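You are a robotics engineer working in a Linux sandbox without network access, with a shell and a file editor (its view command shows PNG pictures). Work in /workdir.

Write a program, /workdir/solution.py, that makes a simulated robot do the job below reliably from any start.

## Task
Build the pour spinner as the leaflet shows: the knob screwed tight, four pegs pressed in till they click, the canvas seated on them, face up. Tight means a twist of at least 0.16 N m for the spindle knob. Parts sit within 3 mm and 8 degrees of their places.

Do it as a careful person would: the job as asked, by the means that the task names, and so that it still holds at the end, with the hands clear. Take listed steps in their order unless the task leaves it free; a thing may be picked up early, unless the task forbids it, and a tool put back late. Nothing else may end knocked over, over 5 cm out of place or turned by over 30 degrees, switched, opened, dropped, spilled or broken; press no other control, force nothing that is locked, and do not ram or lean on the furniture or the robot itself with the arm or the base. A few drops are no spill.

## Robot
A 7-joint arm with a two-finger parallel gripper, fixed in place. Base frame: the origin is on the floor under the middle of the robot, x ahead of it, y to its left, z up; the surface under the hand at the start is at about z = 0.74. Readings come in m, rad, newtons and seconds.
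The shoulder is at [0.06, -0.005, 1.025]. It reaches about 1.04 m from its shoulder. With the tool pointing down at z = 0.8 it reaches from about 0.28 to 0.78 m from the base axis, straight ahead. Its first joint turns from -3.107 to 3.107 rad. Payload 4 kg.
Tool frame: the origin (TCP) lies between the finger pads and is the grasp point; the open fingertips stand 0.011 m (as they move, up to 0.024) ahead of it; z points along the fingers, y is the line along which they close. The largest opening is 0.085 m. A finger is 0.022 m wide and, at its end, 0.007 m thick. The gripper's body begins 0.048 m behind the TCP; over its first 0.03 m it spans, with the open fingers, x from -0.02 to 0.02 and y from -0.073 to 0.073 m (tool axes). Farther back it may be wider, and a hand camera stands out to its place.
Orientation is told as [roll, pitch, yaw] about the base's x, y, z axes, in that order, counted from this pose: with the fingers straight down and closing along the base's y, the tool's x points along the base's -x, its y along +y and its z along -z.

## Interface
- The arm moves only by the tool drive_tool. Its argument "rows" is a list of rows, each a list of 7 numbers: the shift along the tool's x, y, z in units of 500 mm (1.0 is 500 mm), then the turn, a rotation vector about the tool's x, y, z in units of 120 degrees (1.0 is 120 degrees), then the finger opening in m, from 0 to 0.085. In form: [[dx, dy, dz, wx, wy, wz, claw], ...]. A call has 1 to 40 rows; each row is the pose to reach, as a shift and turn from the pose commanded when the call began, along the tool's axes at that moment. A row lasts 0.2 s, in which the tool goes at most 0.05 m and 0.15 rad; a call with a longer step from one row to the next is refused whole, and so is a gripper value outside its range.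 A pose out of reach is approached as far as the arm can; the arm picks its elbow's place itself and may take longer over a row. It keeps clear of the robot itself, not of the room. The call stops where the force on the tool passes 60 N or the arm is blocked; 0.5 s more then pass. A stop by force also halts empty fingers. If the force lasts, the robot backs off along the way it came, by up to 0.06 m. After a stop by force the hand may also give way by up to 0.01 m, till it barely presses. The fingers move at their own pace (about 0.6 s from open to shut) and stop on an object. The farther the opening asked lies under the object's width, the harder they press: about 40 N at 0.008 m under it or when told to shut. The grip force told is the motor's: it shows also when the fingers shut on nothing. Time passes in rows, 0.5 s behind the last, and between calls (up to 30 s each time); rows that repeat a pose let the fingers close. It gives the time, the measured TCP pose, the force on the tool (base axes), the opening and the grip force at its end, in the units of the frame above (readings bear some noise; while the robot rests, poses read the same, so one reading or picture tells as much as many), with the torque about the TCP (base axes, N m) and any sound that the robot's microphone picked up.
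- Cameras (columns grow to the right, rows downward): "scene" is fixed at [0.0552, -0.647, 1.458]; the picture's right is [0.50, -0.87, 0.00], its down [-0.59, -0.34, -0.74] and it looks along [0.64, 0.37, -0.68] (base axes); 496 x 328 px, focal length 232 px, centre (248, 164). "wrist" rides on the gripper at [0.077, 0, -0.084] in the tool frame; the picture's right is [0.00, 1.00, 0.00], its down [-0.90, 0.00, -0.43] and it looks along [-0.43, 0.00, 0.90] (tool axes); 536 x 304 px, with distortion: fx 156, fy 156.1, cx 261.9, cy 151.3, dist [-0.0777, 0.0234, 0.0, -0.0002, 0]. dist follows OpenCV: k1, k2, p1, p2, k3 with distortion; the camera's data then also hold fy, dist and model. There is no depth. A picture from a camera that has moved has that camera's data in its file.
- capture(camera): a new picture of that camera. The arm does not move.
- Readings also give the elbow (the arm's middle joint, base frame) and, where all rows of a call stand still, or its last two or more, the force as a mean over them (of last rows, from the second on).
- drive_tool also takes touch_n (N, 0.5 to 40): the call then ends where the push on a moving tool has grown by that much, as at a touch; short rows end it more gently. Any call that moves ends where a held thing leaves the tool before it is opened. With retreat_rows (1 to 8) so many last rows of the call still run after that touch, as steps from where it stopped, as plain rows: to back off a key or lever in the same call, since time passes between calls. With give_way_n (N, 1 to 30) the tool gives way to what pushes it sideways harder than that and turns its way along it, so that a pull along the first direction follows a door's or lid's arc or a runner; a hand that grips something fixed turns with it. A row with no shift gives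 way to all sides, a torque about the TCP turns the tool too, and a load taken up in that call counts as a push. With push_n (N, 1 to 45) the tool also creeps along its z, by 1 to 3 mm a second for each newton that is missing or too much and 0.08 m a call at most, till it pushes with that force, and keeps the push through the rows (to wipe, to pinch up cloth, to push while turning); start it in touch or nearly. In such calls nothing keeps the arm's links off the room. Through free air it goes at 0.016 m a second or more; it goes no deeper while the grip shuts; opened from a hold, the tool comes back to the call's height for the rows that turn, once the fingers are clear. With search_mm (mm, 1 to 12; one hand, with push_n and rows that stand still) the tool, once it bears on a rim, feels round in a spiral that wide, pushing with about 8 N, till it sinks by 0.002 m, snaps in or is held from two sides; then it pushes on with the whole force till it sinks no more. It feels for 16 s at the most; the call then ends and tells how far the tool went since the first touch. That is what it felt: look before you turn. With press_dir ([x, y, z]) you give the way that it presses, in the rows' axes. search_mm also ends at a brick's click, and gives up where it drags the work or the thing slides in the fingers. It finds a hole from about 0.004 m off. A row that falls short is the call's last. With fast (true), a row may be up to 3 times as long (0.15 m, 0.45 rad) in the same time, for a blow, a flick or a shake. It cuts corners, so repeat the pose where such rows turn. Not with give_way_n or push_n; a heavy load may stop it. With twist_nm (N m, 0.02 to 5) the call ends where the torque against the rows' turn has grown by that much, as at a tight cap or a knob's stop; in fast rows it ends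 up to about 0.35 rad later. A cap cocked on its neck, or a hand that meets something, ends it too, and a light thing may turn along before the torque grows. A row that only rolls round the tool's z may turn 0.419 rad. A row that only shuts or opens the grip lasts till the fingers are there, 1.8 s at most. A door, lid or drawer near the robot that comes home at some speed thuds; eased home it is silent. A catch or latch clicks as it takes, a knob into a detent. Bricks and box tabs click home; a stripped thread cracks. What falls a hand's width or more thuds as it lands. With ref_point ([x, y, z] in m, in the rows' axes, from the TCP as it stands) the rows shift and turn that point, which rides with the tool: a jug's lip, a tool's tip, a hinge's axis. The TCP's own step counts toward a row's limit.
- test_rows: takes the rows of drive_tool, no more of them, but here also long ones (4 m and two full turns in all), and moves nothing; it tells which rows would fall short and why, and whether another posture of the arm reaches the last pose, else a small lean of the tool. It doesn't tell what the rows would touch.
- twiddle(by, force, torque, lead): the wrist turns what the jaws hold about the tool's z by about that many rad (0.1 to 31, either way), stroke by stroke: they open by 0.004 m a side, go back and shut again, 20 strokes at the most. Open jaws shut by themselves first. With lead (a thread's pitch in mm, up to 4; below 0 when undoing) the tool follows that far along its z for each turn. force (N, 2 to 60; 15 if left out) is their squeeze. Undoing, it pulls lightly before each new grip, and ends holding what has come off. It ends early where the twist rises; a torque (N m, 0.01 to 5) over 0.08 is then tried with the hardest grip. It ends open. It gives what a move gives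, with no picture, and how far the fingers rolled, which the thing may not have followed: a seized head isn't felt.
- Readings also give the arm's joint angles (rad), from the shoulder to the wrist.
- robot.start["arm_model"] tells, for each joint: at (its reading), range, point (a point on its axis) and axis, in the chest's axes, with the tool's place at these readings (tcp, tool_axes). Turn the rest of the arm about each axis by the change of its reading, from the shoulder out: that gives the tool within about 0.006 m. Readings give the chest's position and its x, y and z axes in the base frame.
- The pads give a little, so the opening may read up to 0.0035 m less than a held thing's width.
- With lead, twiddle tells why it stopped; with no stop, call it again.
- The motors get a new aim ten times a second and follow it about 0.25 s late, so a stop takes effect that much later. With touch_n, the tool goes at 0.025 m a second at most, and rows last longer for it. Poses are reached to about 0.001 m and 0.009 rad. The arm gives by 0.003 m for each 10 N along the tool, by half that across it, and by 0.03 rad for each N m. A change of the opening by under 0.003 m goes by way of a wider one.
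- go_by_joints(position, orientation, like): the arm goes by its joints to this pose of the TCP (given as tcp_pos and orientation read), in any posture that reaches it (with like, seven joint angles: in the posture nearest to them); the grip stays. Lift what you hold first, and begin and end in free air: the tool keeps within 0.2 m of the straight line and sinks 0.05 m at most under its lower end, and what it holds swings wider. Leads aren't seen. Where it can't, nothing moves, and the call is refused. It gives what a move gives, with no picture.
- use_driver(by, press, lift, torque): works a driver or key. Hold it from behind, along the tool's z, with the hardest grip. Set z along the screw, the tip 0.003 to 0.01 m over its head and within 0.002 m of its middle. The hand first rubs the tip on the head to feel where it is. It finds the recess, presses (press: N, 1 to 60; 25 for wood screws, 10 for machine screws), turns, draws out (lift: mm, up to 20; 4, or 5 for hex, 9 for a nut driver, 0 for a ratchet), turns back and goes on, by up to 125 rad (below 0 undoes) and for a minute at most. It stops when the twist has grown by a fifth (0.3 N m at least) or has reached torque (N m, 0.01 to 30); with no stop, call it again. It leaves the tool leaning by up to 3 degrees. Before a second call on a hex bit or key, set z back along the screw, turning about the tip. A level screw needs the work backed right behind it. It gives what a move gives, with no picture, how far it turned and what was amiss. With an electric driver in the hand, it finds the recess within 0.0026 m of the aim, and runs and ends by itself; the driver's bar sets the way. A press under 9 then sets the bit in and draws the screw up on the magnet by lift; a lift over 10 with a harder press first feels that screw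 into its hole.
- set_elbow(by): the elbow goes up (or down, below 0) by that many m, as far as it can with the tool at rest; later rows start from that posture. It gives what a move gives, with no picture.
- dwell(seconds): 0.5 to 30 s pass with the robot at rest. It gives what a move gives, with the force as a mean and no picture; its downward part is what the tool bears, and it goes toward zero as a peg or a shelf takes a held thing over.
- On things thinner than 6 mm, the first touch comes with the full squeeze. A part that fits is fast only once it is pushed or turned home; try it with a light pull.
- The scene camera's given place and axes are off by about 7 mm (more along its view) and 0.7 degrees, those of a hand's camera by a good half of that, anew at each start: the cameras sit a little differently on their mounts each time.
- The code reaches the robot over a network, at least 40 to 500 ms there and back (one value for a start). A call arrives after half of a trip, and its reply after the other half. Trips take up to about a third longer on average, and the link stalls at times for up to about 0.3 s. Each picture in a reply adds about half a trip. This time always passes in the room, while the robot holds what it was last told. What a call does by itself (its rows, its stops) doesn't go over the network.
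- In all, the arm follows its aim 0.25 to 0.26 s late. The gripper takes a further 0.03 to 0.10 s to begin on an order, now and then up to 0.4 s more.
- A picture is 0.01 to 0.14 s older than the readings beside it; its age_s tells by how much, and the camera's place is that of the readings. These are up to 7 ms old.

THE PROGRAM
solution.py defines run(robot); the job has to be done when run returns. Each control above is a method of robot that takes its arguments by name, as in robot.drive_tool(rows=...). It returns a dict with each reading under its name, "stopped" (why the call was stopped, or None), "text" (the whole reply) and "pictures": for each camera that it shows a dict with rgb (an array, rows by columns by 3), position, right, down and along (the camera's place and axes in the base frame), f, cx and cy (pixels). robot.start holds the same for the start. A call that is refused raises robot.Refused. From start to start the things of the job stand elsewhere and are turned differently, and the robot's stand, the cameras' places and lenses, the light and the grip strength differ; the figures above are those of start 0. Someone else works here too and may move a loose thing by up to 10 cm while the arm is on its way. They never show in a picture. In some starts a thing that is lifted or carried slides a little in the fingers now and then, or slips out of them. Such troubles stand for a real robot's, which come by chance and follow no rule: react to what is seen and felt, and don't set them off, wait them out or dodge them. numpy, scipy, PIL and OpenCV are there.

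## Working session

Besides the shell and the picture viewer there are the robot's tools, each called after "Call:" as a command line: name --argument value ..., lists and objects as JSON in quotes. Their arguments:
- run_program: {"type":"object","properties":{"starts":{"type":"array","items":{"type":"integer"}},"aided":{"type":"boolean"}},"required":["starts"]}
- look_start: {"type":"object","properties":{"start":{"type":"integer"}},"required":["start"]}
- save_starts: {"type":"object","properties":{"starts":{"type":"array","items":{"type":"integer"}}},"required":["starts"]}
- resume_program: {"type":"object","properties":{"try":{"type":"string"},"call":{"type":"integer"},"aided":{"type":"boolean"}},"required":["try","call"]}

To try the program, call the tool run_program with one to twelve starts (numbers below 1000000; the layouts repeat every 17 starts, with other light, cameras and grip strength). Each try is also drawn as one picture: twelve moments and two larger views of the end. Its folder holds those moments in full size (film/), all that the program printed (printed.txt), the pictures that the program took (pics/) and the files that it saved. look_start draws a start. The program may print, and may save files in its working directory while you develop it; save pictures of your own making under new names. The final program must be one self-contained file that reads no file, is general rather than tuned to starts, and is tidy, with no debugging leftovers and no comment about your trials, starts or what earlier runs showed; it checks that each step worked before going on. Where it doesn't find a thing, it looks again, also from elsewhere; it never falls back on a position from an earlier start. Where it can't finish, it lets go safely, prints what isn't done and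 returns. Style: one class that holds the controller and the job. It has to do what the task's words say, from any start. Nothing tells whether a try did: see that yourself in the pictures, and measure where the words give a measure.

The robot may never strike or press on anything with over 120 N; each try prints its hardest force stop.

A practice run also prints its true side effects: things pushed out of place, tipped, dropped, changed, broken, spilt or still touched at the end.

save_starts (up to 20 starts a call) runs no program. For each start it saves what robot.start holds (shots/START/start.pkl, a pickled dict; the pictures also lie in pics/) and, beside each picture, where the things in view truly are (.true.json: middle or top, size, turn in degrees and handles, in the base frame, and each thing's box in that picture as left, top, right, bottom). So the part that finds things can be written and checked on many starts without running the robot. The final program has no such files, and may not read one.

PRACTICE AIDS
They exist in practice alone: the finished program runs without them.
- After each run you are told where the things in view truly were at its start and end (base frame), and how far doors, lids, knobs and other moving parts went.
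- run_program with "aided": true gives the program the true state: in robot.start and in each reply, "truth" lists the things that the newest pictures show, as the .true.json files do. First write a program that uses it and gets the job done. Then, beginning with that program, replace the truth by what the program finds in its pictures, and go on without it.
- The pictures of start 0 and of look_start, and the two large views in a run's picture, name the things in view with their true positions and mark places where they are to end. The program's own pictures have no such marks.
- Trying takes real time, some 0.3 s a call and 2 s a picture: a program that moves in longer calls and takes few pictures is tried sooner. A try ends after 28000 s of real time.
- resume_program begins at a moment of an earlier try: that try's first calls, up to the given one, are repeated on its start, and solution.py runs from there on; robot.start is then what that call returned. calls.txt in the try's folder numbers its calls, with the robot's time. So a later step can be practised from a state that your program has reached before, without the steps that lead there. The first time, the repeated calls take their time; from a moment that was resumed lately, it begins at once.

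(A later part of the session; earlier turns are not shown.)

```bash
cd /workdir; ls; wc -l src/*.py; cp -r src src_v11_untested; cat src/h_job.py
```

```text
__pycache__
dev
pics
runs
shots
solution.py
src
src_v1
src_v10
src_v2
src_v3
src_v4
src_v5
src_v6
src_v7
src_v8
src_v9
start0
v
   102 src/a_geom.py
   173 src/b_shapes.py
   202 src/c_views.py
    65 src/d_calib.py
   250 src/e_find.py
   256 src/f_plan.py
   425 src/g_ctrl.py
   605 src/h_job.py
  2078 total
    def move_rotor(self, pose):
        """Notes a new pose of the blue arm, and moves all that was fitted after it along."""
        change = pose @ inverse(self.things["blue arm"].pose)
        for name in self.done[2:]:
            self.things[name].pose = change @ self.things[name].pose

    def find_rotor(self, view):
        """Measures how the arms are turned on the spindle; False if the picture does not show them."""
        arms = [name for name in ARMS if name in self.done]
        last = self.things["blue arm"].pose
        others = [(self.things[name].body, self.things[name].pose) for name in self.done[4:]]
        if self.held is not None:
            others.append((self.held.thing.body, self.held_pose()))

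        def tint(pose):
            return np.mean([face_tint([view], LOOKS[name], pose @ upright((0, 0, 0), index * np.pi / 2), self.grey)
                            for index, name in enumerate(arms)])

        def fitted(yaw):
            found = fit([view], SHAPES["rotor" if len(arms) == 2 else "blue arm"], upright(last[:3, 3], yaw),
                        (0.0002, 0.0002, 0.0005, 0.015, 0.015, 0.08), others, (6, 4, 3, 2, 1.5, 1.5))
            found.support *= tint(found.pose) > 0.2
            return found

        result = fitted(bearing_of(last[:3, 0]))
        if result.support < 0.6:
            yaws = bearing_of(last[:3, 0]) + np.radians(range(-90, 90, 2))
            tints = np.array([tint(upright(last[:3, 3], yaw)) for yaw in yaws])
            likely = np.angle(np.exp(2j * yaws[tints >= 0.9 * tints.max()]).sum()) / 2
            other = fitted(yaws[45] + wrap(likely - yaws[45], np.pi))
            result = max(result, other, key=lambda entry: entry.support)
        if result.support > 0.35:
            self.move_rotor(result.pose)
        return result.support > 0.35

    def inspect_rotor(self):
        """Looks at the spindle and its arms from above, from several sides if need be; returns the picture."""
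        for aside in (0.0, 0.8, -0.8):
            self.fly(self.view_pose(self.things["tray"].pose[:3, 3] + ARM_TOP * UP, 0.12, aside), OPEN)
            view = self.look()
            self.find_spindle(view)
            if self.find_rotor(view):
                return view
        raise RuntimeError("the arms are not to be seen on the spindle")

    # ------------------------------------------------------------ handling

    def held_pose(self):
        return self.tool @ self.held.pose

    def over_tray(self, pose):
        return length((pose - self.things["tray"].pose)[:2, 3]) < TRAY_RADIUS

    def check_hold(self):
        """Notices that the held thing has left the fingers."""
        if self.held is not None and self.width < self.held.width - 0.005:
            name = self.held.name
            self.last_seen[name], self.held = self.held_pose(), None
            raise RuntimeError(f"the {name} slipped out of the fingers")

    def check_in_hand(self, view):
        """Measures how the held thing sits in the fingers, where it may have slid down or tipped."""
        held, before = self.held, self.held_pose()
        pivot = carry(inverse(held.pose), (0, 0, tip_ahead(held.width) - 0.008))
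        level = unit(np.cross(self.tool[:3, 1], UP))
        axes = np.array([level, self.tool[:3, 1], np.cross(level, self.tool[:3, 1])]).T
        tipping = 0.1 if held.name.endswith("arm") else 0.04 if held.name in PEGS else 0.01
        tight, loose = (fit([view], held.thing.body, before, (aside, 0.0005, 0.004, 0.005, tipping, 0.005),
                            reaches=(6, 4, 3, 2, 1.5, 1.5), about=pivot, axes=axes) for aside in (0.0002, 0.004))
        result = loose if loose.support > tight.support + 0.1 else tight
        if result.support > 0.3:
            slide = (result.pose - before)[:3, 3]
            slide[2] = min(slide[2], 0.001)
            trust = 1.0 if length(slide) > 0.0025 else 0.5
            after = turned(before, trust * rotvec_of(result.pose @ inverse(before)))
            held.pose = inverse(self.tool) @ shifted(after, trust * slide)

    def best_place(self, in_hand, width, places, rise):
        """Of the (cost, pose) places for a thing held like this, the easiest: its cost and pose."""
        rated = []
        for cost, place in places:
            tool = place @ inverse(in_hand)
            cost += strain(self.shoulder, tool)
            if cost < np.inf:
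                cramped = posture(self.shoulder, backed(tool, 0.05))[0] < LEAST_STRETCH
                rated.append((cost + strain(self.shoulder, shifted(tool, rise * UP)) + 3 * cramped, place))
        for cost, place in sorted(rated, key=lambda entry: entry[0]):
            if cost == np.inf:
                break
            beneath = ("tray",) + STACK[:2] if self.over_tray(place) else ()
            if self.room(place @ inverse(in_hand), width + 0.01, beneath, cap=0.01) > (TIGHT if beneath else 0.004):
                return cost, place
        return np.inf, None

    def place_for(self, places, rise):
        """The easiest of the places for the held thing."""
        place = self.best_place(self.held.pose, self.held.width, places, rise)[1]
        if place is None:
            raise RuntimeError(f"the {self.held.name} cannot reach its place as it is held")
        return place

    def choose_grip(self, name, places, rise, margin):
        """The easiest grip with a margin of room, if any, and whether it also serves to set the thing in a place."""
        thing, rated = self.things[name], []
        for grip in grips_for(thing) if places else righting_grips(thing):
            grip.poses = (grip.tool, grip.entry, backed(grip.entry, 0.03), backed(grip.entry, 0.06),
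                          shifted(grip.tool, 0.035 * UP))
            grip.cost += max(strain(self.shoulder, grip.poses[k]) for k in (0, 3, 4))
            rated += [grip] if grip.cost < np.inf else []
        direct, indirect, tried = (np.inf, None), (np.inf, None), 0
        for grip in sorted(rated, key=lambda grip: grip.cost):
            if grip.cost > min(direct[0], indirect[0] + 6) or tried > 60:
                break
            gap = self.room(grip.tool, grip.width, (name,), cap=0.012)
            for pose in grip.poses:
                gap = min(gap, self.room(pose, grip.opening, (name,), cap=0.012)) if gap > margin else gap
            if gap > margin:
                tried += 1
                cost = grip.cost + 2 * above(gap, 0.008, 0.001)
                onward = self.best_place(inverse(grip.tool) @ grip.carried @ thing.pose, grip.width, places, rise)[0]
                onward += np.inf if name == "knob" and tilt_of(-grip.tool) > 0.02 or grip.askew else 0
                direct = min(direct, (cost + onward, grip), key=lambda entry: entry[0])
                indirect = min(indirect, (cost, grip), key=lambda entry: entry[0])
        return direct[1] or indirect[1], direct[1] is not None

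    def is_ready(self, name):
        """Whether a thing stands so that it can go straight to its place, not by way of the table."""
        thing = self.things[name]
        fallen = name in STACK and name in self.handled and thing.floor > TABLE + 0.001
        return name == "canvas" or tilt_of(thing.pose) < 0.02 and not fallen

    def pick(self, name, places, rise):
        """Takes a thing up so that it can go to one of the places, setting it down between if need be."""
        misses, margin = 0, TIGHT if name == "canvas" else 0.003
        for attempt in range(14):
            if name not in self.things:
                self.search(name)
            thing, ready = self.things[name], self.is_ready(name)
            planned = thing.pose
            goals = places() if ready else self.peg_places(name, thing, 3 + 2 * attempt) if name in PEGS else []
            grip, direct = self.choose_grip(name, goals, rise, margin if self.over_tray(planned) else TIGHT)
            if grip is None or misses == 2:
                misses, margin = 0, margin if self.make_room(name) and attempt < 5 else TIGHT
                self.search(name)
                continue
            if name == "canvas":
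                self.fly(self.view_pose(carry(planned, (-0.02, 0.02, 0.016)), 0.11), OPEN)
            else:
                self.fly(backed(grip.entry, 0.06), grip.opening)
            if not self.confirm(name, self.look()):
                self.search(name)
            elif not self.grasp(name, grip, thing.pose @ inverse(planned)):
                misses += 1
            elif ready and direct or name == "canvas":
                return
            else:
                self.put_down()
        raise RuntimeError(f"the {name} could not be taken up")

    def make_room(self, name):
        """Turns the arms away from a thing under them, or draws it into the open; False if neither helps."""
        thing = self.things[name]
        under_arms = "blue arm" in self.done and name != "canvas" and self.over_tray(thing.pose)
        if under_arms:
            self.inspect_rotor()
            spot = carry(inverse(self.things["blue arm"].pose), middle_of(thing))
            by = wrap(bearing_of(spot) - np.pi / 4, np.pi / 2)
            if abs(by) > 0.2:
                self.turn_rotor(by)
                return True
        standing_peg = name in PEGS and tilt_of(thing.pose) < 0.3
        drag = self.choose_drag(name) if thing.body.walls and not standing_peg else None
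        if drag is not None:
            self.drag(*drag)
        elif under_arms and any(peg in self.done for peg in PEGS):
            self.turn_rotor(by + np.pi / 2)
        return drag is not None

    def turn_rotor(self, by):
        """Turns the arms on the spindle, with one of them loose between the fingers."""
        rotor = self.things["blue arm"].pose
        angles = np.arange(0, 4, 1 if "orange arm" in self.done else 2) * np.pi / 2
        forks = [rotor @ frame(0.042 * heading(angle) + (0.003 + tip_ahead(0.027)) * UP, hand(angle + way))
                 for angle in angles for way in (0, np.pi)]
        arc = min(([turned(fork, share * by * UP, rotor[:3, 3]) for share in np.linspace(0, 1, 12)] for fork in forks),
                  key=lambda poses: strain(self.shoulder, poses[0]) + strain(self.shoulder, poses[-1]))
        self.fly(shifted(arc[0], 0.06 * UP), 0.027)
        self.settle(shifted(arc[0], 0.02 * UP))
        if not self.touch(arc[0], 4):
            self.drive(arc[1:], touch_n=6)
        self.rise(0.06)
        self.inspect_rotor()

    def choose_drag(self, name):
        """How to bear on a thing, and the shift after which the open fingers best fit round it."""
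        thing, yielding = self.things[name], (name, *ARMS)
        twists = [bearing_of(thing.pose[:3, 2])] if name in PEGS else np.arange(4) * np.pi / 4
        opening = 0.034 if name in PEGS else diameter(thing.body) + 0.016

        def ease(way):
            spot = middle_of(thing) + way + (tip_ahead(opening) - 0.002) * UP
            return max(self.room(frame(spot, hand(twist)), opening, (*yielding, *PEGS)) for twist in twists)

        drags, options = list(drags_for(thing)), []
        ways = {bearing: 0.035 * heading(bearing) for drag in drags for bearing in drag.bearings}
        costs = {bearing: 8 * way @ thing.pose[:3, 3] - 400 * ease(way) for bearing, way in ways.items()}
        for drag in drags:
            poses = [backed(drag.tool, by) for by in (0, 0.02, 0.04)]
            drag.cost += max(strain(self.shoulder, pose) for pose in poses)
            if drag.cost < np.inf and all(self.room(pose, drag.width, (name,), cap=0.003) > 0.001 for pose in poses):
                options += [(drag.cost + costs[bearing], drag, ways[bearing]) for bearing in drag.bearings]
        for _, drag, way in sorted(options, key=lambda option: option[0]):
            if all(self.room(shifted(drag.tool, k / 4 * way), drag.width, yielding, cap=0.003) > 0.001
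                   for k in range(1, 5)):
                return drag, way
        return None

    def drag(self, drag, way):
        """Bears on a thing with the fingertips and draws it into the open."""
        self.fly(backed(drag.tool, 0.04), drag.width)
        self.settle(backed(drag.tool, 0.02))
        if self.touch(shifted(drag.tool, 0.003 * UP), 2) or self.touch(shifted(drag.tool, -0.005 * UP), 2):
            self.bear_down([self.aim] * 5 + steps(self.aim, shifted(self.aim, way), 0.004), 6)
        self.rise(0.004)
        self.move(backed(self.aim, 0.04), 0.02)

    def grasp(self, name, grip, correction):
        """Closes the fingers on a thing and lifts it; False if it was not between them."""
        thing, entry, tool = self.things[name], correction @ grip.entry, correction @ grip.tool
        if name == "canvas":
            self.fly(backed(entry, 0.05), grip.opening)
        self.settle(backed(entry, 0.025))
        if not self.touch(entry, 4) or length((self.tool - entry)[:3, 3]) < 0.002:
            self.settle(tool, tolerance=0.001, pace=0.01)
            self.set_claw(0)
            if -0.005 < self.width - grip.width < max(0.003, 0.15 * grip.width):
                in_hand = inverse(self.tool) @ correction @ grip.carried @ inverse(correction) @ thing.pose
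                in_hand = in_hand if name == "canvas" else squared(thing, in_hand)
                self.held = Record(name=name, thing=self.things.pop(name), pose=in_hand, width=self.width)
                self.handled.add(name)
                self.lift_clear()
                return True
            self.set_claw(grip.opening)
            self.move(entry, 0.01)
        self.move(backed(self.aim, 0.05), 0.02)
        return False

    def lift_clear(self):
        """Lifts the held thing straight up, and off the spindle if it is on it."""
        pose = self.held_pose()
        on_spindle = length((pose - self.things["tray"].pose)[:2, 3]) < 0.01
        self.rise(TABLE + SPINDLE_TIP + 0.015 - pose[2, 3] if on_spindle and self.held.name in STACK else 0.04)
        self.check_hold()

    def let_go(self, pose):
        """Opens the fingers on a thing that now rests at the pose, and draws back."""
        held, self.held = self.held, None
        held.thing.pose, held.thing.floor = pose, pose[2, 3]
        self.things[held.name] = held.thing
        self.set_claw(held.width + (0.012 if held.name in STACK else 0.02 if held.name in PEGS else 0.04))
        self.move(backed(self.aim, 0.05), 0.02)

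    def free_spots(self, thing):
        """The (cost, spot, yaw) choices on the table's freest spots, some far enough out for a leaning hand."""
        tray = self.things["tray"].pose[:3, 3]
        grid = level_grid((tray[0] - 0.27, tray[0] + 0.02, tray[1] - 0.1, tray[1] + 0.45), TABLE, 0.03).reshape(-1, 3)
< truncated lines 296-349 >
...os(yaw)) * (name == "blue arm"), upright(spot, yaw)) for yaw in TWISTS]

    def thread_on(self, name):
        """Lowers the held part over the spindle, to its seat or the knob to its thread; returns the seat."""
        held, rise = self.held, SPINDLE_TIP - SEATS[name]
        seat = self.place_for(self.seats(name), rise + 0.015)
        allowed = rise - 0.0015 if name == "knob" else 0.003 if name in ARMS else 0.005
        for _ in range(4):
            self.fly(shifted(seat, (rise + 0.015) * UP) @ inverse(held.pose))
            view = self.look()
            self.check_in_hand(view)
            self.find_spindle(view)
            if name == "orange arm":
                self.find_rotor(view)
            seat = min((place for _, place in self.seats(name)),
                       key=lambda place: length(rotvec_of(inverse(place) @ seat)))
            tool = seat @ inverse(held.pose)
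            self.settle(shifted(tool, (rise + 0.005) * UP), held.pose[:3, 3])
            self.touch(shifted(tool, -0.005 * UP), 5)
            self.check_hold()
            for tries_left in (3, 2, 1, 0):
                if (self.held_pose() - seat)[2, 3] < allowed:
                    return seat
                if tries_left and self.feel_in(6) and name == "knob":
                    return seat
            if self.held_pose()[2, 3] < TABLE + SPINDLE_TIP - 0.015:
                held.pose = inverse(self.tool) @ frame([*seat[:2, 3], self.held_pose()[2, 3]], self.held_pose()[:3, :3])
            self.lift_clear()
        raise RuntimeError(f"the {name} did not go onto the spindle")

    def height_on_spindle(self, name, view):
        """How far a part on the spindle stands above its seat; None if it is not to be seen there."""
        thing = self.things[name]
        start = frame(self.things["tray"].pose[:3, 3] + SEATS[name] * UP, thing.pose[:3, :3])
        spins = 0.08 * name.endswith("arm")
        fits = [fit([view], thing.body, start @ upright(z * UP, yaw), (0.0003, 0.0003, 0.003, spins / 4, spins, spins),
                    [(SHAPES["tray"], self.things["tray"].pose)], axes=start[:3, :3])
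                for z in (0, 0.007, 0.014) for yaw in ((0, -0.1, 0.1) if spins else (0,))]
        best = max(fits, key=lambda result: result.support - 5 * (result.pose - start)[2, 3])
        if best.support < 0.3 or face_tint([view], thing.look, best.pose, self.grey) < 0.25:
            return None
        height = (best.pose - start)[2, 3]
        thing.pose = best.pose if height > SEEN_HIGH else upright(start[:3, 3], bearing_of(best.pose[:3, 0]))
        thing.floor = thing.pose[2, 3]
        return height

    def stack(self, name):
        """Takes one part and seats it on the spindle."""
        self.pick(name, partial(self.seats, name), SPINDLE_TIP - SEATS[name] + 0.015)
        seat = self.thread_on(name)
        if name == "knob":
            self.tighten(seat)
        else:
            self.let_go(seat)
        for aside in (0.0, 1.2):
            self.fly(self.view_pose(seat[:3, 3], 0.085, aside), OPEN)
            view = self.look()
            self.find_spindle(view)
            height = self.height_on_spindle(name, view)
            if height is not None and (height < SEEN_HIGH or name == "knob"):
                return
        raise RuntimeError(f"the {name} is not down on the spindle")

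    def twist_knob(self, by):
        """One run of turns along the thread; returns how far the fingers rolled and why they stopped."""
        reply = self.note(self.robot.twiddle(by=by, force=15, torque=KNOB_TORQUE * (1 if by > 0 else 2),
                                             lead=float(np.sign(by)) * THREAD_MM))
        self.aim, self.claw = self.tool.copy(), self.width
        return abs(reply["fingers rolled"]), reply["stopped"] or ""

    def tighten(self, seat):
        """Screws the knob down until the twist rises to its torque; undoes it if that comes too soon."""
        total, why = 0.0, ""
        while total < 3 * LEAST_SCREWING and "torque asked for" not in why:
            rolled, why = self.twist_knob(25)
            total += max(rolled, 5)
        if "torque asked for" in why and total < LEAST_SCREWING:
            self.twist_knob(-min(total + 6, 31))
            self.set_claw(0)
            self.lift_clear()
            raise RuntimeError("the knob jammed on its thread")
        self.let_go(seat)
        if "torque asked for" not in why:
            raise RuntimeError("the knob did not come tight")

    def holes(self):
        """The (cost, pose) places for a peg in the arms' empty holes."""
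        rotor, places = self.things["blue arm"].pose, []
        seated = [self.things[name].pose[:3, 3] for name in self.done if name in PEGS]
        for angle in np.arange(4) * np.pi / 2:
            hole = carry(rotor, PEG_RADIUS * heading(angle) + (0.014 - PIN) * UP)
            if all(length(hole - peg) > 0.03 for peg in seated):
                places += [(0, upright(hole, yaw)) for yaw in np.arange(18) * np.pi / 9]
        return places

    def press_peg(self, name):
        """Takes one peg and presses it into an empty hole until it clicks."""
        self.pick(name, self.holes, PIN + 0.015)
        held = self.held
        seat = self.place_for(self.holes(), PIN + 0.015)
        for force, aside in ((15, 0), (18, 0), (20, 0.002), (20, -0.002)):
            self.fly(shifted(seat, (PIN + 0.012) * UP) @ inverse(held.pose))
            view = self.look()
            self.check_in_hand(view)
            spindle = self.find_spindle(view)
            if not self.find_rotor(view):
                self.inspect_rotor()
            hole = min((place[:3, 3] for _, place in self.holes()), key=lambda spot: length(spot - seat[:3, 3]))
            seat = frame(hole, seat[:3, :3])
            tool = shifted(seat, aside * unit(np.cross(UP, hole - spindle))) @ inverse(held.pose)
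            if length((tool - self.tool)[:2, 3]) > 0.01:
                self.fly(shifted(tool, (PIN + 0.012) * UP))
            self.settle(shifted(tool, (PIN + 0.003) * UP), held.pose[:3, 3], 0.0004)
            clicks = self.clicks
            if self.touch(shifted(tool, -0.002 * UP), 2):
                self.feel_in(force)
            if self.clicks > clicks:
                self.let_go(seat)
                return
            self.rise(0.02)
            self.check_hold()
        raise RuntimeError(f"the {name} did not go into its hole")

    def check_pegs(self):
        """After the sound of a peg coming out, sees which one it was and puts it back on the list."""
        if self.popped and not self.canvas_on_pegs():
            view = self.inspect_rotor()
            name = min(self.done[len(STACK):], key=lambda peg: fit([view], SHAPES["peg"], self.things[peg].pose,
                                                                   (0.001, 0.001, 0, 0, 0, 0)).support)
            self.popped = False
            self.done.remove(name)
            self.lose(name)
            raise RuntimeError(f"the {name} has come out of its hole")

    def canvas_seats(self):
        """The (cost, pose) places of the canvas: its diagonals lie along the arms.
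        If it is held over them already, the place that needs the least turn comes first."""
        centre = self.things["tray"].pose[:3, 3] + CANVAS_SEAT * UP
        yaw = bearing_of(self.things["blue arm"].pose[:3, 0]) + np.pi / 4
        seats = [upright(centre, yaw + k * np.pi / 2) for k in range(4)]
        if self.held is None or not self.over_tray(self.held_pose()):
            return [(0, seat) for seat in seats]
        return [(5 * length(rotvec_of(inverse(seat) @ self.held_pose())), seat) for seat in seats]

    def lay_canvas(self, name):
        """Takes the canvas by a corner, lowers its frame over the pegs and sees that it is down."""
        if self.held is None:
            if not self.canvas_on_pegs():
                self.inspect_rotor()
            self.pick(name, self.canvas_seats, 0.03)
        if self.over_tray(self.held_pose()):
            self.find_rotor(self.look())
        self.lower_canvas()
        correction, slid = np.zeros(3), False
        off, down = self.measure_canvas()
        for nudges, near_enough in enumerate((0.0013, 0.0013, 0.0013, 0.0016, 0.0016, 0.002, 0.0022, 0.0022)):
            if down and length(off) < near_enough or not down and nudges > 1:
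                break
            correction -= 0.6 * off * slid
            low_side = self.things["canvas"].pose[:3, 2] * (1, 1, 0)
            beyond = -0.003 * unit(low_side) * (length(off) < 0.004 and not down)
            slid = self.nudge_canvas(off - beyond, correction + beyond) and down
            off, down = self.measure_canvas()
        if not down or length(off) > near_enough:
            raise RuntimeError("the canvas is not down in the middle of the pegs")

    def canvas_on_pegs(self):
        return "canvas" in self.things and self.things["canvas"].pose[2, 3] > TABLE + ARM_TOP

    def lower_canvas(self):
        """Feels for the place where the frame passes the pegs' nubs, and lets go there."""
        in_hand = self.held.pose
        seat = self.place_for(self.canvas_seats(), 0.03)
        ideal = seat @ inverse(in_hand)
        toward_hand = unit((ideal - seat)[:3, 3] * (1, 1, 0))
        offsets = [seat[:3, :3] @ (0.005 * i, 0.005 * j, 0) for i, j in product(range(-3, 4), repeat=2)]
        offsets.sort(key=lambda offset: length(offset) - 0.4 * offset @ toward_hand)
        self.fly(shifted(ideal, 0.03 * UP))
        for offset in offsets[:24] + offsets[:1]:
            swung = turned(seat, 4 * np.cross(offset, toward_hand))
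            tool = shifted(swung, offset + 0.0015 * toward_hand) @ inverse(in_hand)
            self.move(shifted(self.aim, (tool[2, 3] + 0.016 - self.aim[2, 3]) * UP), 0.01)
            self.settle(shifted(tool, 0.016 * UP), in_hand[:3, 3], 0.0008)
            self.touch(tool, 2.5)
            self.check_hold()
            if (self.held_pose() - seat)[2, 3] < 0.002:
                break
        self.let_go(seat)

    def measure_canvas(self):
        """How far the canvas lies off the spindle's axis, and whether it is level on the pegs' flanges."""
        canvas = self.things["canvas"]
        centre = self.things["tray"].pose[:3, 3] + CANVAS_SEAT * UP
        self.fly(self.view_pose(centre + 0.016 * UP, 0.1), OPEN)
        view = self.look()
        centre = self.find_spindle(view) + CANVAS_SEAT * UP
        yaw = bearing_of(canvas.pose[:3, 0])

        def best_fit(starts, apart):
            starts += [upright(centre + 0.005 * UP + apart * heading(yaw + k * np.pi / 4), yaw) for k in range(8)]
            return max((fit([view], canvas.body, start, (0.005, 0.005, 0.005, 0.05, 0.05, 0.05),
                            reaches=(12, 8, 5, 3, 2, 1.5, 1.5)) for start in starts), key=lambda result: result.support)

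        best = best_fit([upright(centre, yaw), upright(centre + 0.008 * UP, yaw), canvas.pose], 0.009)
        if best.support < 0.7:
            best = best_fit([best.pose] + [upright(centre, yaw + k * np.pi / 12) for k in (-2, -1, 1, 2, 3)], 0.028)
        if best.support < 0.45:
            self.lose("canvas")
            raise RuntimeError("the canvas is not to be seen on the pegs")
        canvas.pose, off, rotor = best.pose, best.pose[:3, 3] - centre, self.things["blue arm"].pose
        if length(off[:2]) < 0.012:
            spun = wrap(bearing_of(best.pose[:3, 0]) - bearing_of(rotor[:3, 0]) + np.pi / 4, np.pi / 2)
            self.move_rotor(turned(rotor, spun * UP))
        return off * (1, 1, 0), off[2] < 0.003 and tilt_of(best.pose) < 0.03

    def nudge_canvas(self, off, correction):
        """Pushes the canvas toward the middle by the edges that stand out; False if it caught on something."""
        self.unwind()
        centre = self.things["tray"].pose[:3, 3] + CANVAS_SEAT * UP
        yaw, caught = bearing_of(self.things["canvas"].pose[:3, 0]), False
        for side in (heading(yaw + k * np.pi / 2) for k in range(4)):
            if side @ off < 0.4 * length(off):
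                continue
            tips = centre + (0.075 + 0.011 + side @ correction) * side + 0.002 * UP
            hands = [hand(bearing_of(way * side), lean, bearing_of(tips - self.shoulder))
                     for way in (1, -1) for lean in (0, 0.15, 0.3)]
            tools = [backed(frame(tips + 0.014 * max(0, side @ axes[:, 2]) * side, axes), tip_ahead(0))
                     for axes in hands]
            tool = min(tools, key=lambda tool: min(strain(self.shoulder, tool), 50) + tilt_of(-tool))
            clear = shifted(tool, (side @ off + 0.012) * side)
            self.fly(shifted(clear, 0.04 * UP), 0.0)
            if not self.touch(clear, 3):
                self.settle(clear)
                caught |= self.touch(tool, 2.5)
            self.move(clear, 0.01)
            self.rise(0.04)
        return not caught

    def assemble(self):
        """Fits the parts in the leaflet's order, trying each several times."""
        stages = [((name,), self.stack) for name in STACK] + [(PEGS, self.press_peg), (("canvas",), self.lay_canvas)]
        failures = dict.fromkeys(PARTS, 0)
        while len(self.done) < len(PARTS):
            names, step = next(stage for stage in stages if not set(stage[0]) <= set(self.done))
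            name = min((name for name in names if name not in self.done),
                       key=lambda name: (failures[name] // 2, name not in self.handled, name not in self.things))
            try:
                if self.held is None:
                    self.unwind()
                    self.check_pegs()
                elif name != "canvas":
                    self.put_down()
                step(name)
            except RuntimeError as trouble:
                failures[name] += 1
                if failures[name] == 5:
                    raise
                print(f"{trouble}; trying again")
            else:
                self.done.append(name)

    def leave(self):
        """Sets down whatever is still held, and takes the hand clear."""
        try:
            if self.held is not None:
                self.put_down()
        except RuntimeError:
            if self.held is not None:
                self.touch(shifted(self.aim, (TABLE - 0.01 - self.held_pose()[2, 3]) * UP), 3)
                self.let_go(self.held_pose())
        self.rise(0.08)

    def build(self):
        """Does the whole job, ends with the hand clear and tells what, if anything, is left undone."""
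        try:
            self.survey()
            self.assemble()
        except (RuntimeError, self.robot.Refused) as trouble:
            print(f"Stopped: {trouble}")
        self.leave()
        missing = [name for name in PARTS if name not in self.done] + ["a peg that came out again"] * self.popped
        print(f"Not fitted: {', '.join(missing)}" if missing else "The pour spinner is built.")


def run(robot):
    SpinnerBuilder(robot).build()
```

```bash
cd /workdir; sed -n 290,352p src/h_job.py; cat dev/mk; cat dev/mkresume.py
```

```text
        """Sets the held thing on a free spot of the table, as nearly upright as its grip allows."""
        held = self.held
        if held.name in PEGS:
            places = self.peg_places(held.name, held.thing, 12)
        else:
            places = [(cost + more, upright(spot, yaw) @ pose) for (cost, spot, yaw), (more, pose) in
                      product(self.free_spots(held.thing), settling_poses(held))]
        place = self.place_for(places, 0.04)
        self.fly(shifted(place, 0.025 * UP) @ inverse(held.pose))
        if held.name in PEGS:
            self.check_in_hand(self.look())
            held.thing.look = peg_look(place)
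        for force in (2, 3):
            if (self.held_pose() - place)[2, 3] > 0.004:
                self.touch(shifted(place, -0.01 * UP) @ inverse(held.pose), force)
        self.check_hold()
        self.let_go(shifted(place, (self.held_pose() - place)[:3, 3] * (1, 1, 0)))
        held.thing.floor = TABLE
        if held.name in STACK:
            self.lose(held.name)

    # ------------------------------------------------------------ the job

    def seats(self, name):
        """The (cost, pose) places that a part may take on the spindle."""
        tray = self.things["tray"].pose
        spot = tray[:3, 3] + SEATS[name] * UP
        if name == "orange arm":
            yaw = bearing_of(self.things["blue arm"].pose[:3, 0])
            return [(0, upright(spot, yaw + way * np.pi / 2)) for way in (-1, 1)]
        return [(3 * abs(np.cos(yaw)) * (name == "blue arm"), upright(spot, yaw)) for yaw in TWISTS]

    def thread_on(self, name):
        """Lowers the held part over the spindle, to its seat or the knob to its thread; returns the seat."""
        held, rise = self.held, SPINDLE_TIP - SEATS[name]
        seat = self.place_for(self.seats(name), rise + 0.015)
        allowed = rise - 0.0015 if name == "knob" else 0.003 if name in ARMS else 0.005
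        for _ in range(4):
            self.fly(shifted(seat, (rise + 0.015) * UP) @ inverse(held.pose))
            view = self.look()
            self.check_in_hand(view)
            self.find_spindle(view)
            if name == "orange arm":
                self.find_rotor(view)
            seat = min((place for _, place in self.seats(name)),
                       key=lambda place: length(rotvec_of(inverse(place) @ seat)))
            tool = seat @ inverse(held.pose)
            self.settle(shifted(tool, (rise + 0.005) * UP), held.pose[:3, 3])
            self.touch(shifted(tool, -0.005 * UP), 5)
            self.check_hold()
            for tries_left in (3, 2, 1, 0):
                if (self.held_pose() - seat)[2, 3] < allowed:
                    return seat
                if tries_left and self.feel_in(6) and name == "knob":
                    return seat
            if self.held_pose()[2, 3] < TABLE + SPINDLE_TIP - 0.015:
                held.pose = inverse(self.tool) @ frame([*seat[:2, 3], self.held_pose()[2, 3]], self.held_pose()[:3, :3])
            self.lift_clear()
        raise RuntimeError(f"the {name} did not go onto the spindle")

    def height_on_spindle(self, name, view):
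        """How far a part on the spindle stands above its seat; None if it is not to be seen there."""
        thing = self.things[name]
#!/bin/bash
# mk [clean] : builds solution.py
cd /workdir; cat src/[a-y]_*.py > solution.py; [ "$1" = clean ] || cat dev/dbg.py $1 >> solution.py; python -m py_compile solution.py; wc -l solution.py
import sys,pickle,base64
run,v=sys.argv[1],int(sys.argv[2])
st=pickle.load(open(f'/workdir/runs/{run}/v{v:03d}.pkl','rb')); st.pop('truth')
sys.stderr.write(f"call {st['call']}\n")
print(f'''
import base64
_ST = pickle.loads(base64.b64decode({base64.b64encode(pickle.dumps(st))!r}))
def restored(robot):
    robot.start.setdefault('arm_model', dict(point=[[0.06, -0.005, 0], [0.06, -0.005, 0]]))
    b = SpinnerBuilder(Rec(robot)); b.done = list(_ST['done']); b.grey = _ST['grey']; b.mount = _ST['mount']; b.claw = min(b.width, OPEN); b.handled = set(b.done)
    for k, p in _ST['things'].items():
        kind = k.split()[0] if k.startswith(('peg', 'bottle')) else k
        t = Record(body=slab(0.33, 0.44, 0.15) if k == 'leaflet' else SHAPES[kind], pose=p, floor=TABLE + 0.04 * (k == 'canvas'))
        if kind in LOOKS: t.look = LOOKS['lying peg' if kind == 'peg' and tilt_of(p) > 1 else kind]
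        b.things[k] = t
    if _ST['held']:
        n, p = _ST['held']; kind = n.split()[0] if n.startswith('peg') else n
        b.held = Record(name=n, thing=Record(body=SHAPES[kind], look=LOOKS[kind], pose=None, floor=TABLE), pose=p, width=b.width); b.claw = 0.0; b.handled.add(n)
    b.survey = lambda: None
    return b
def run(robot):
    b = restored(robot)
    try: b.build()
    except Exception: LOG(traceback.format_exc()); raise
''')
```

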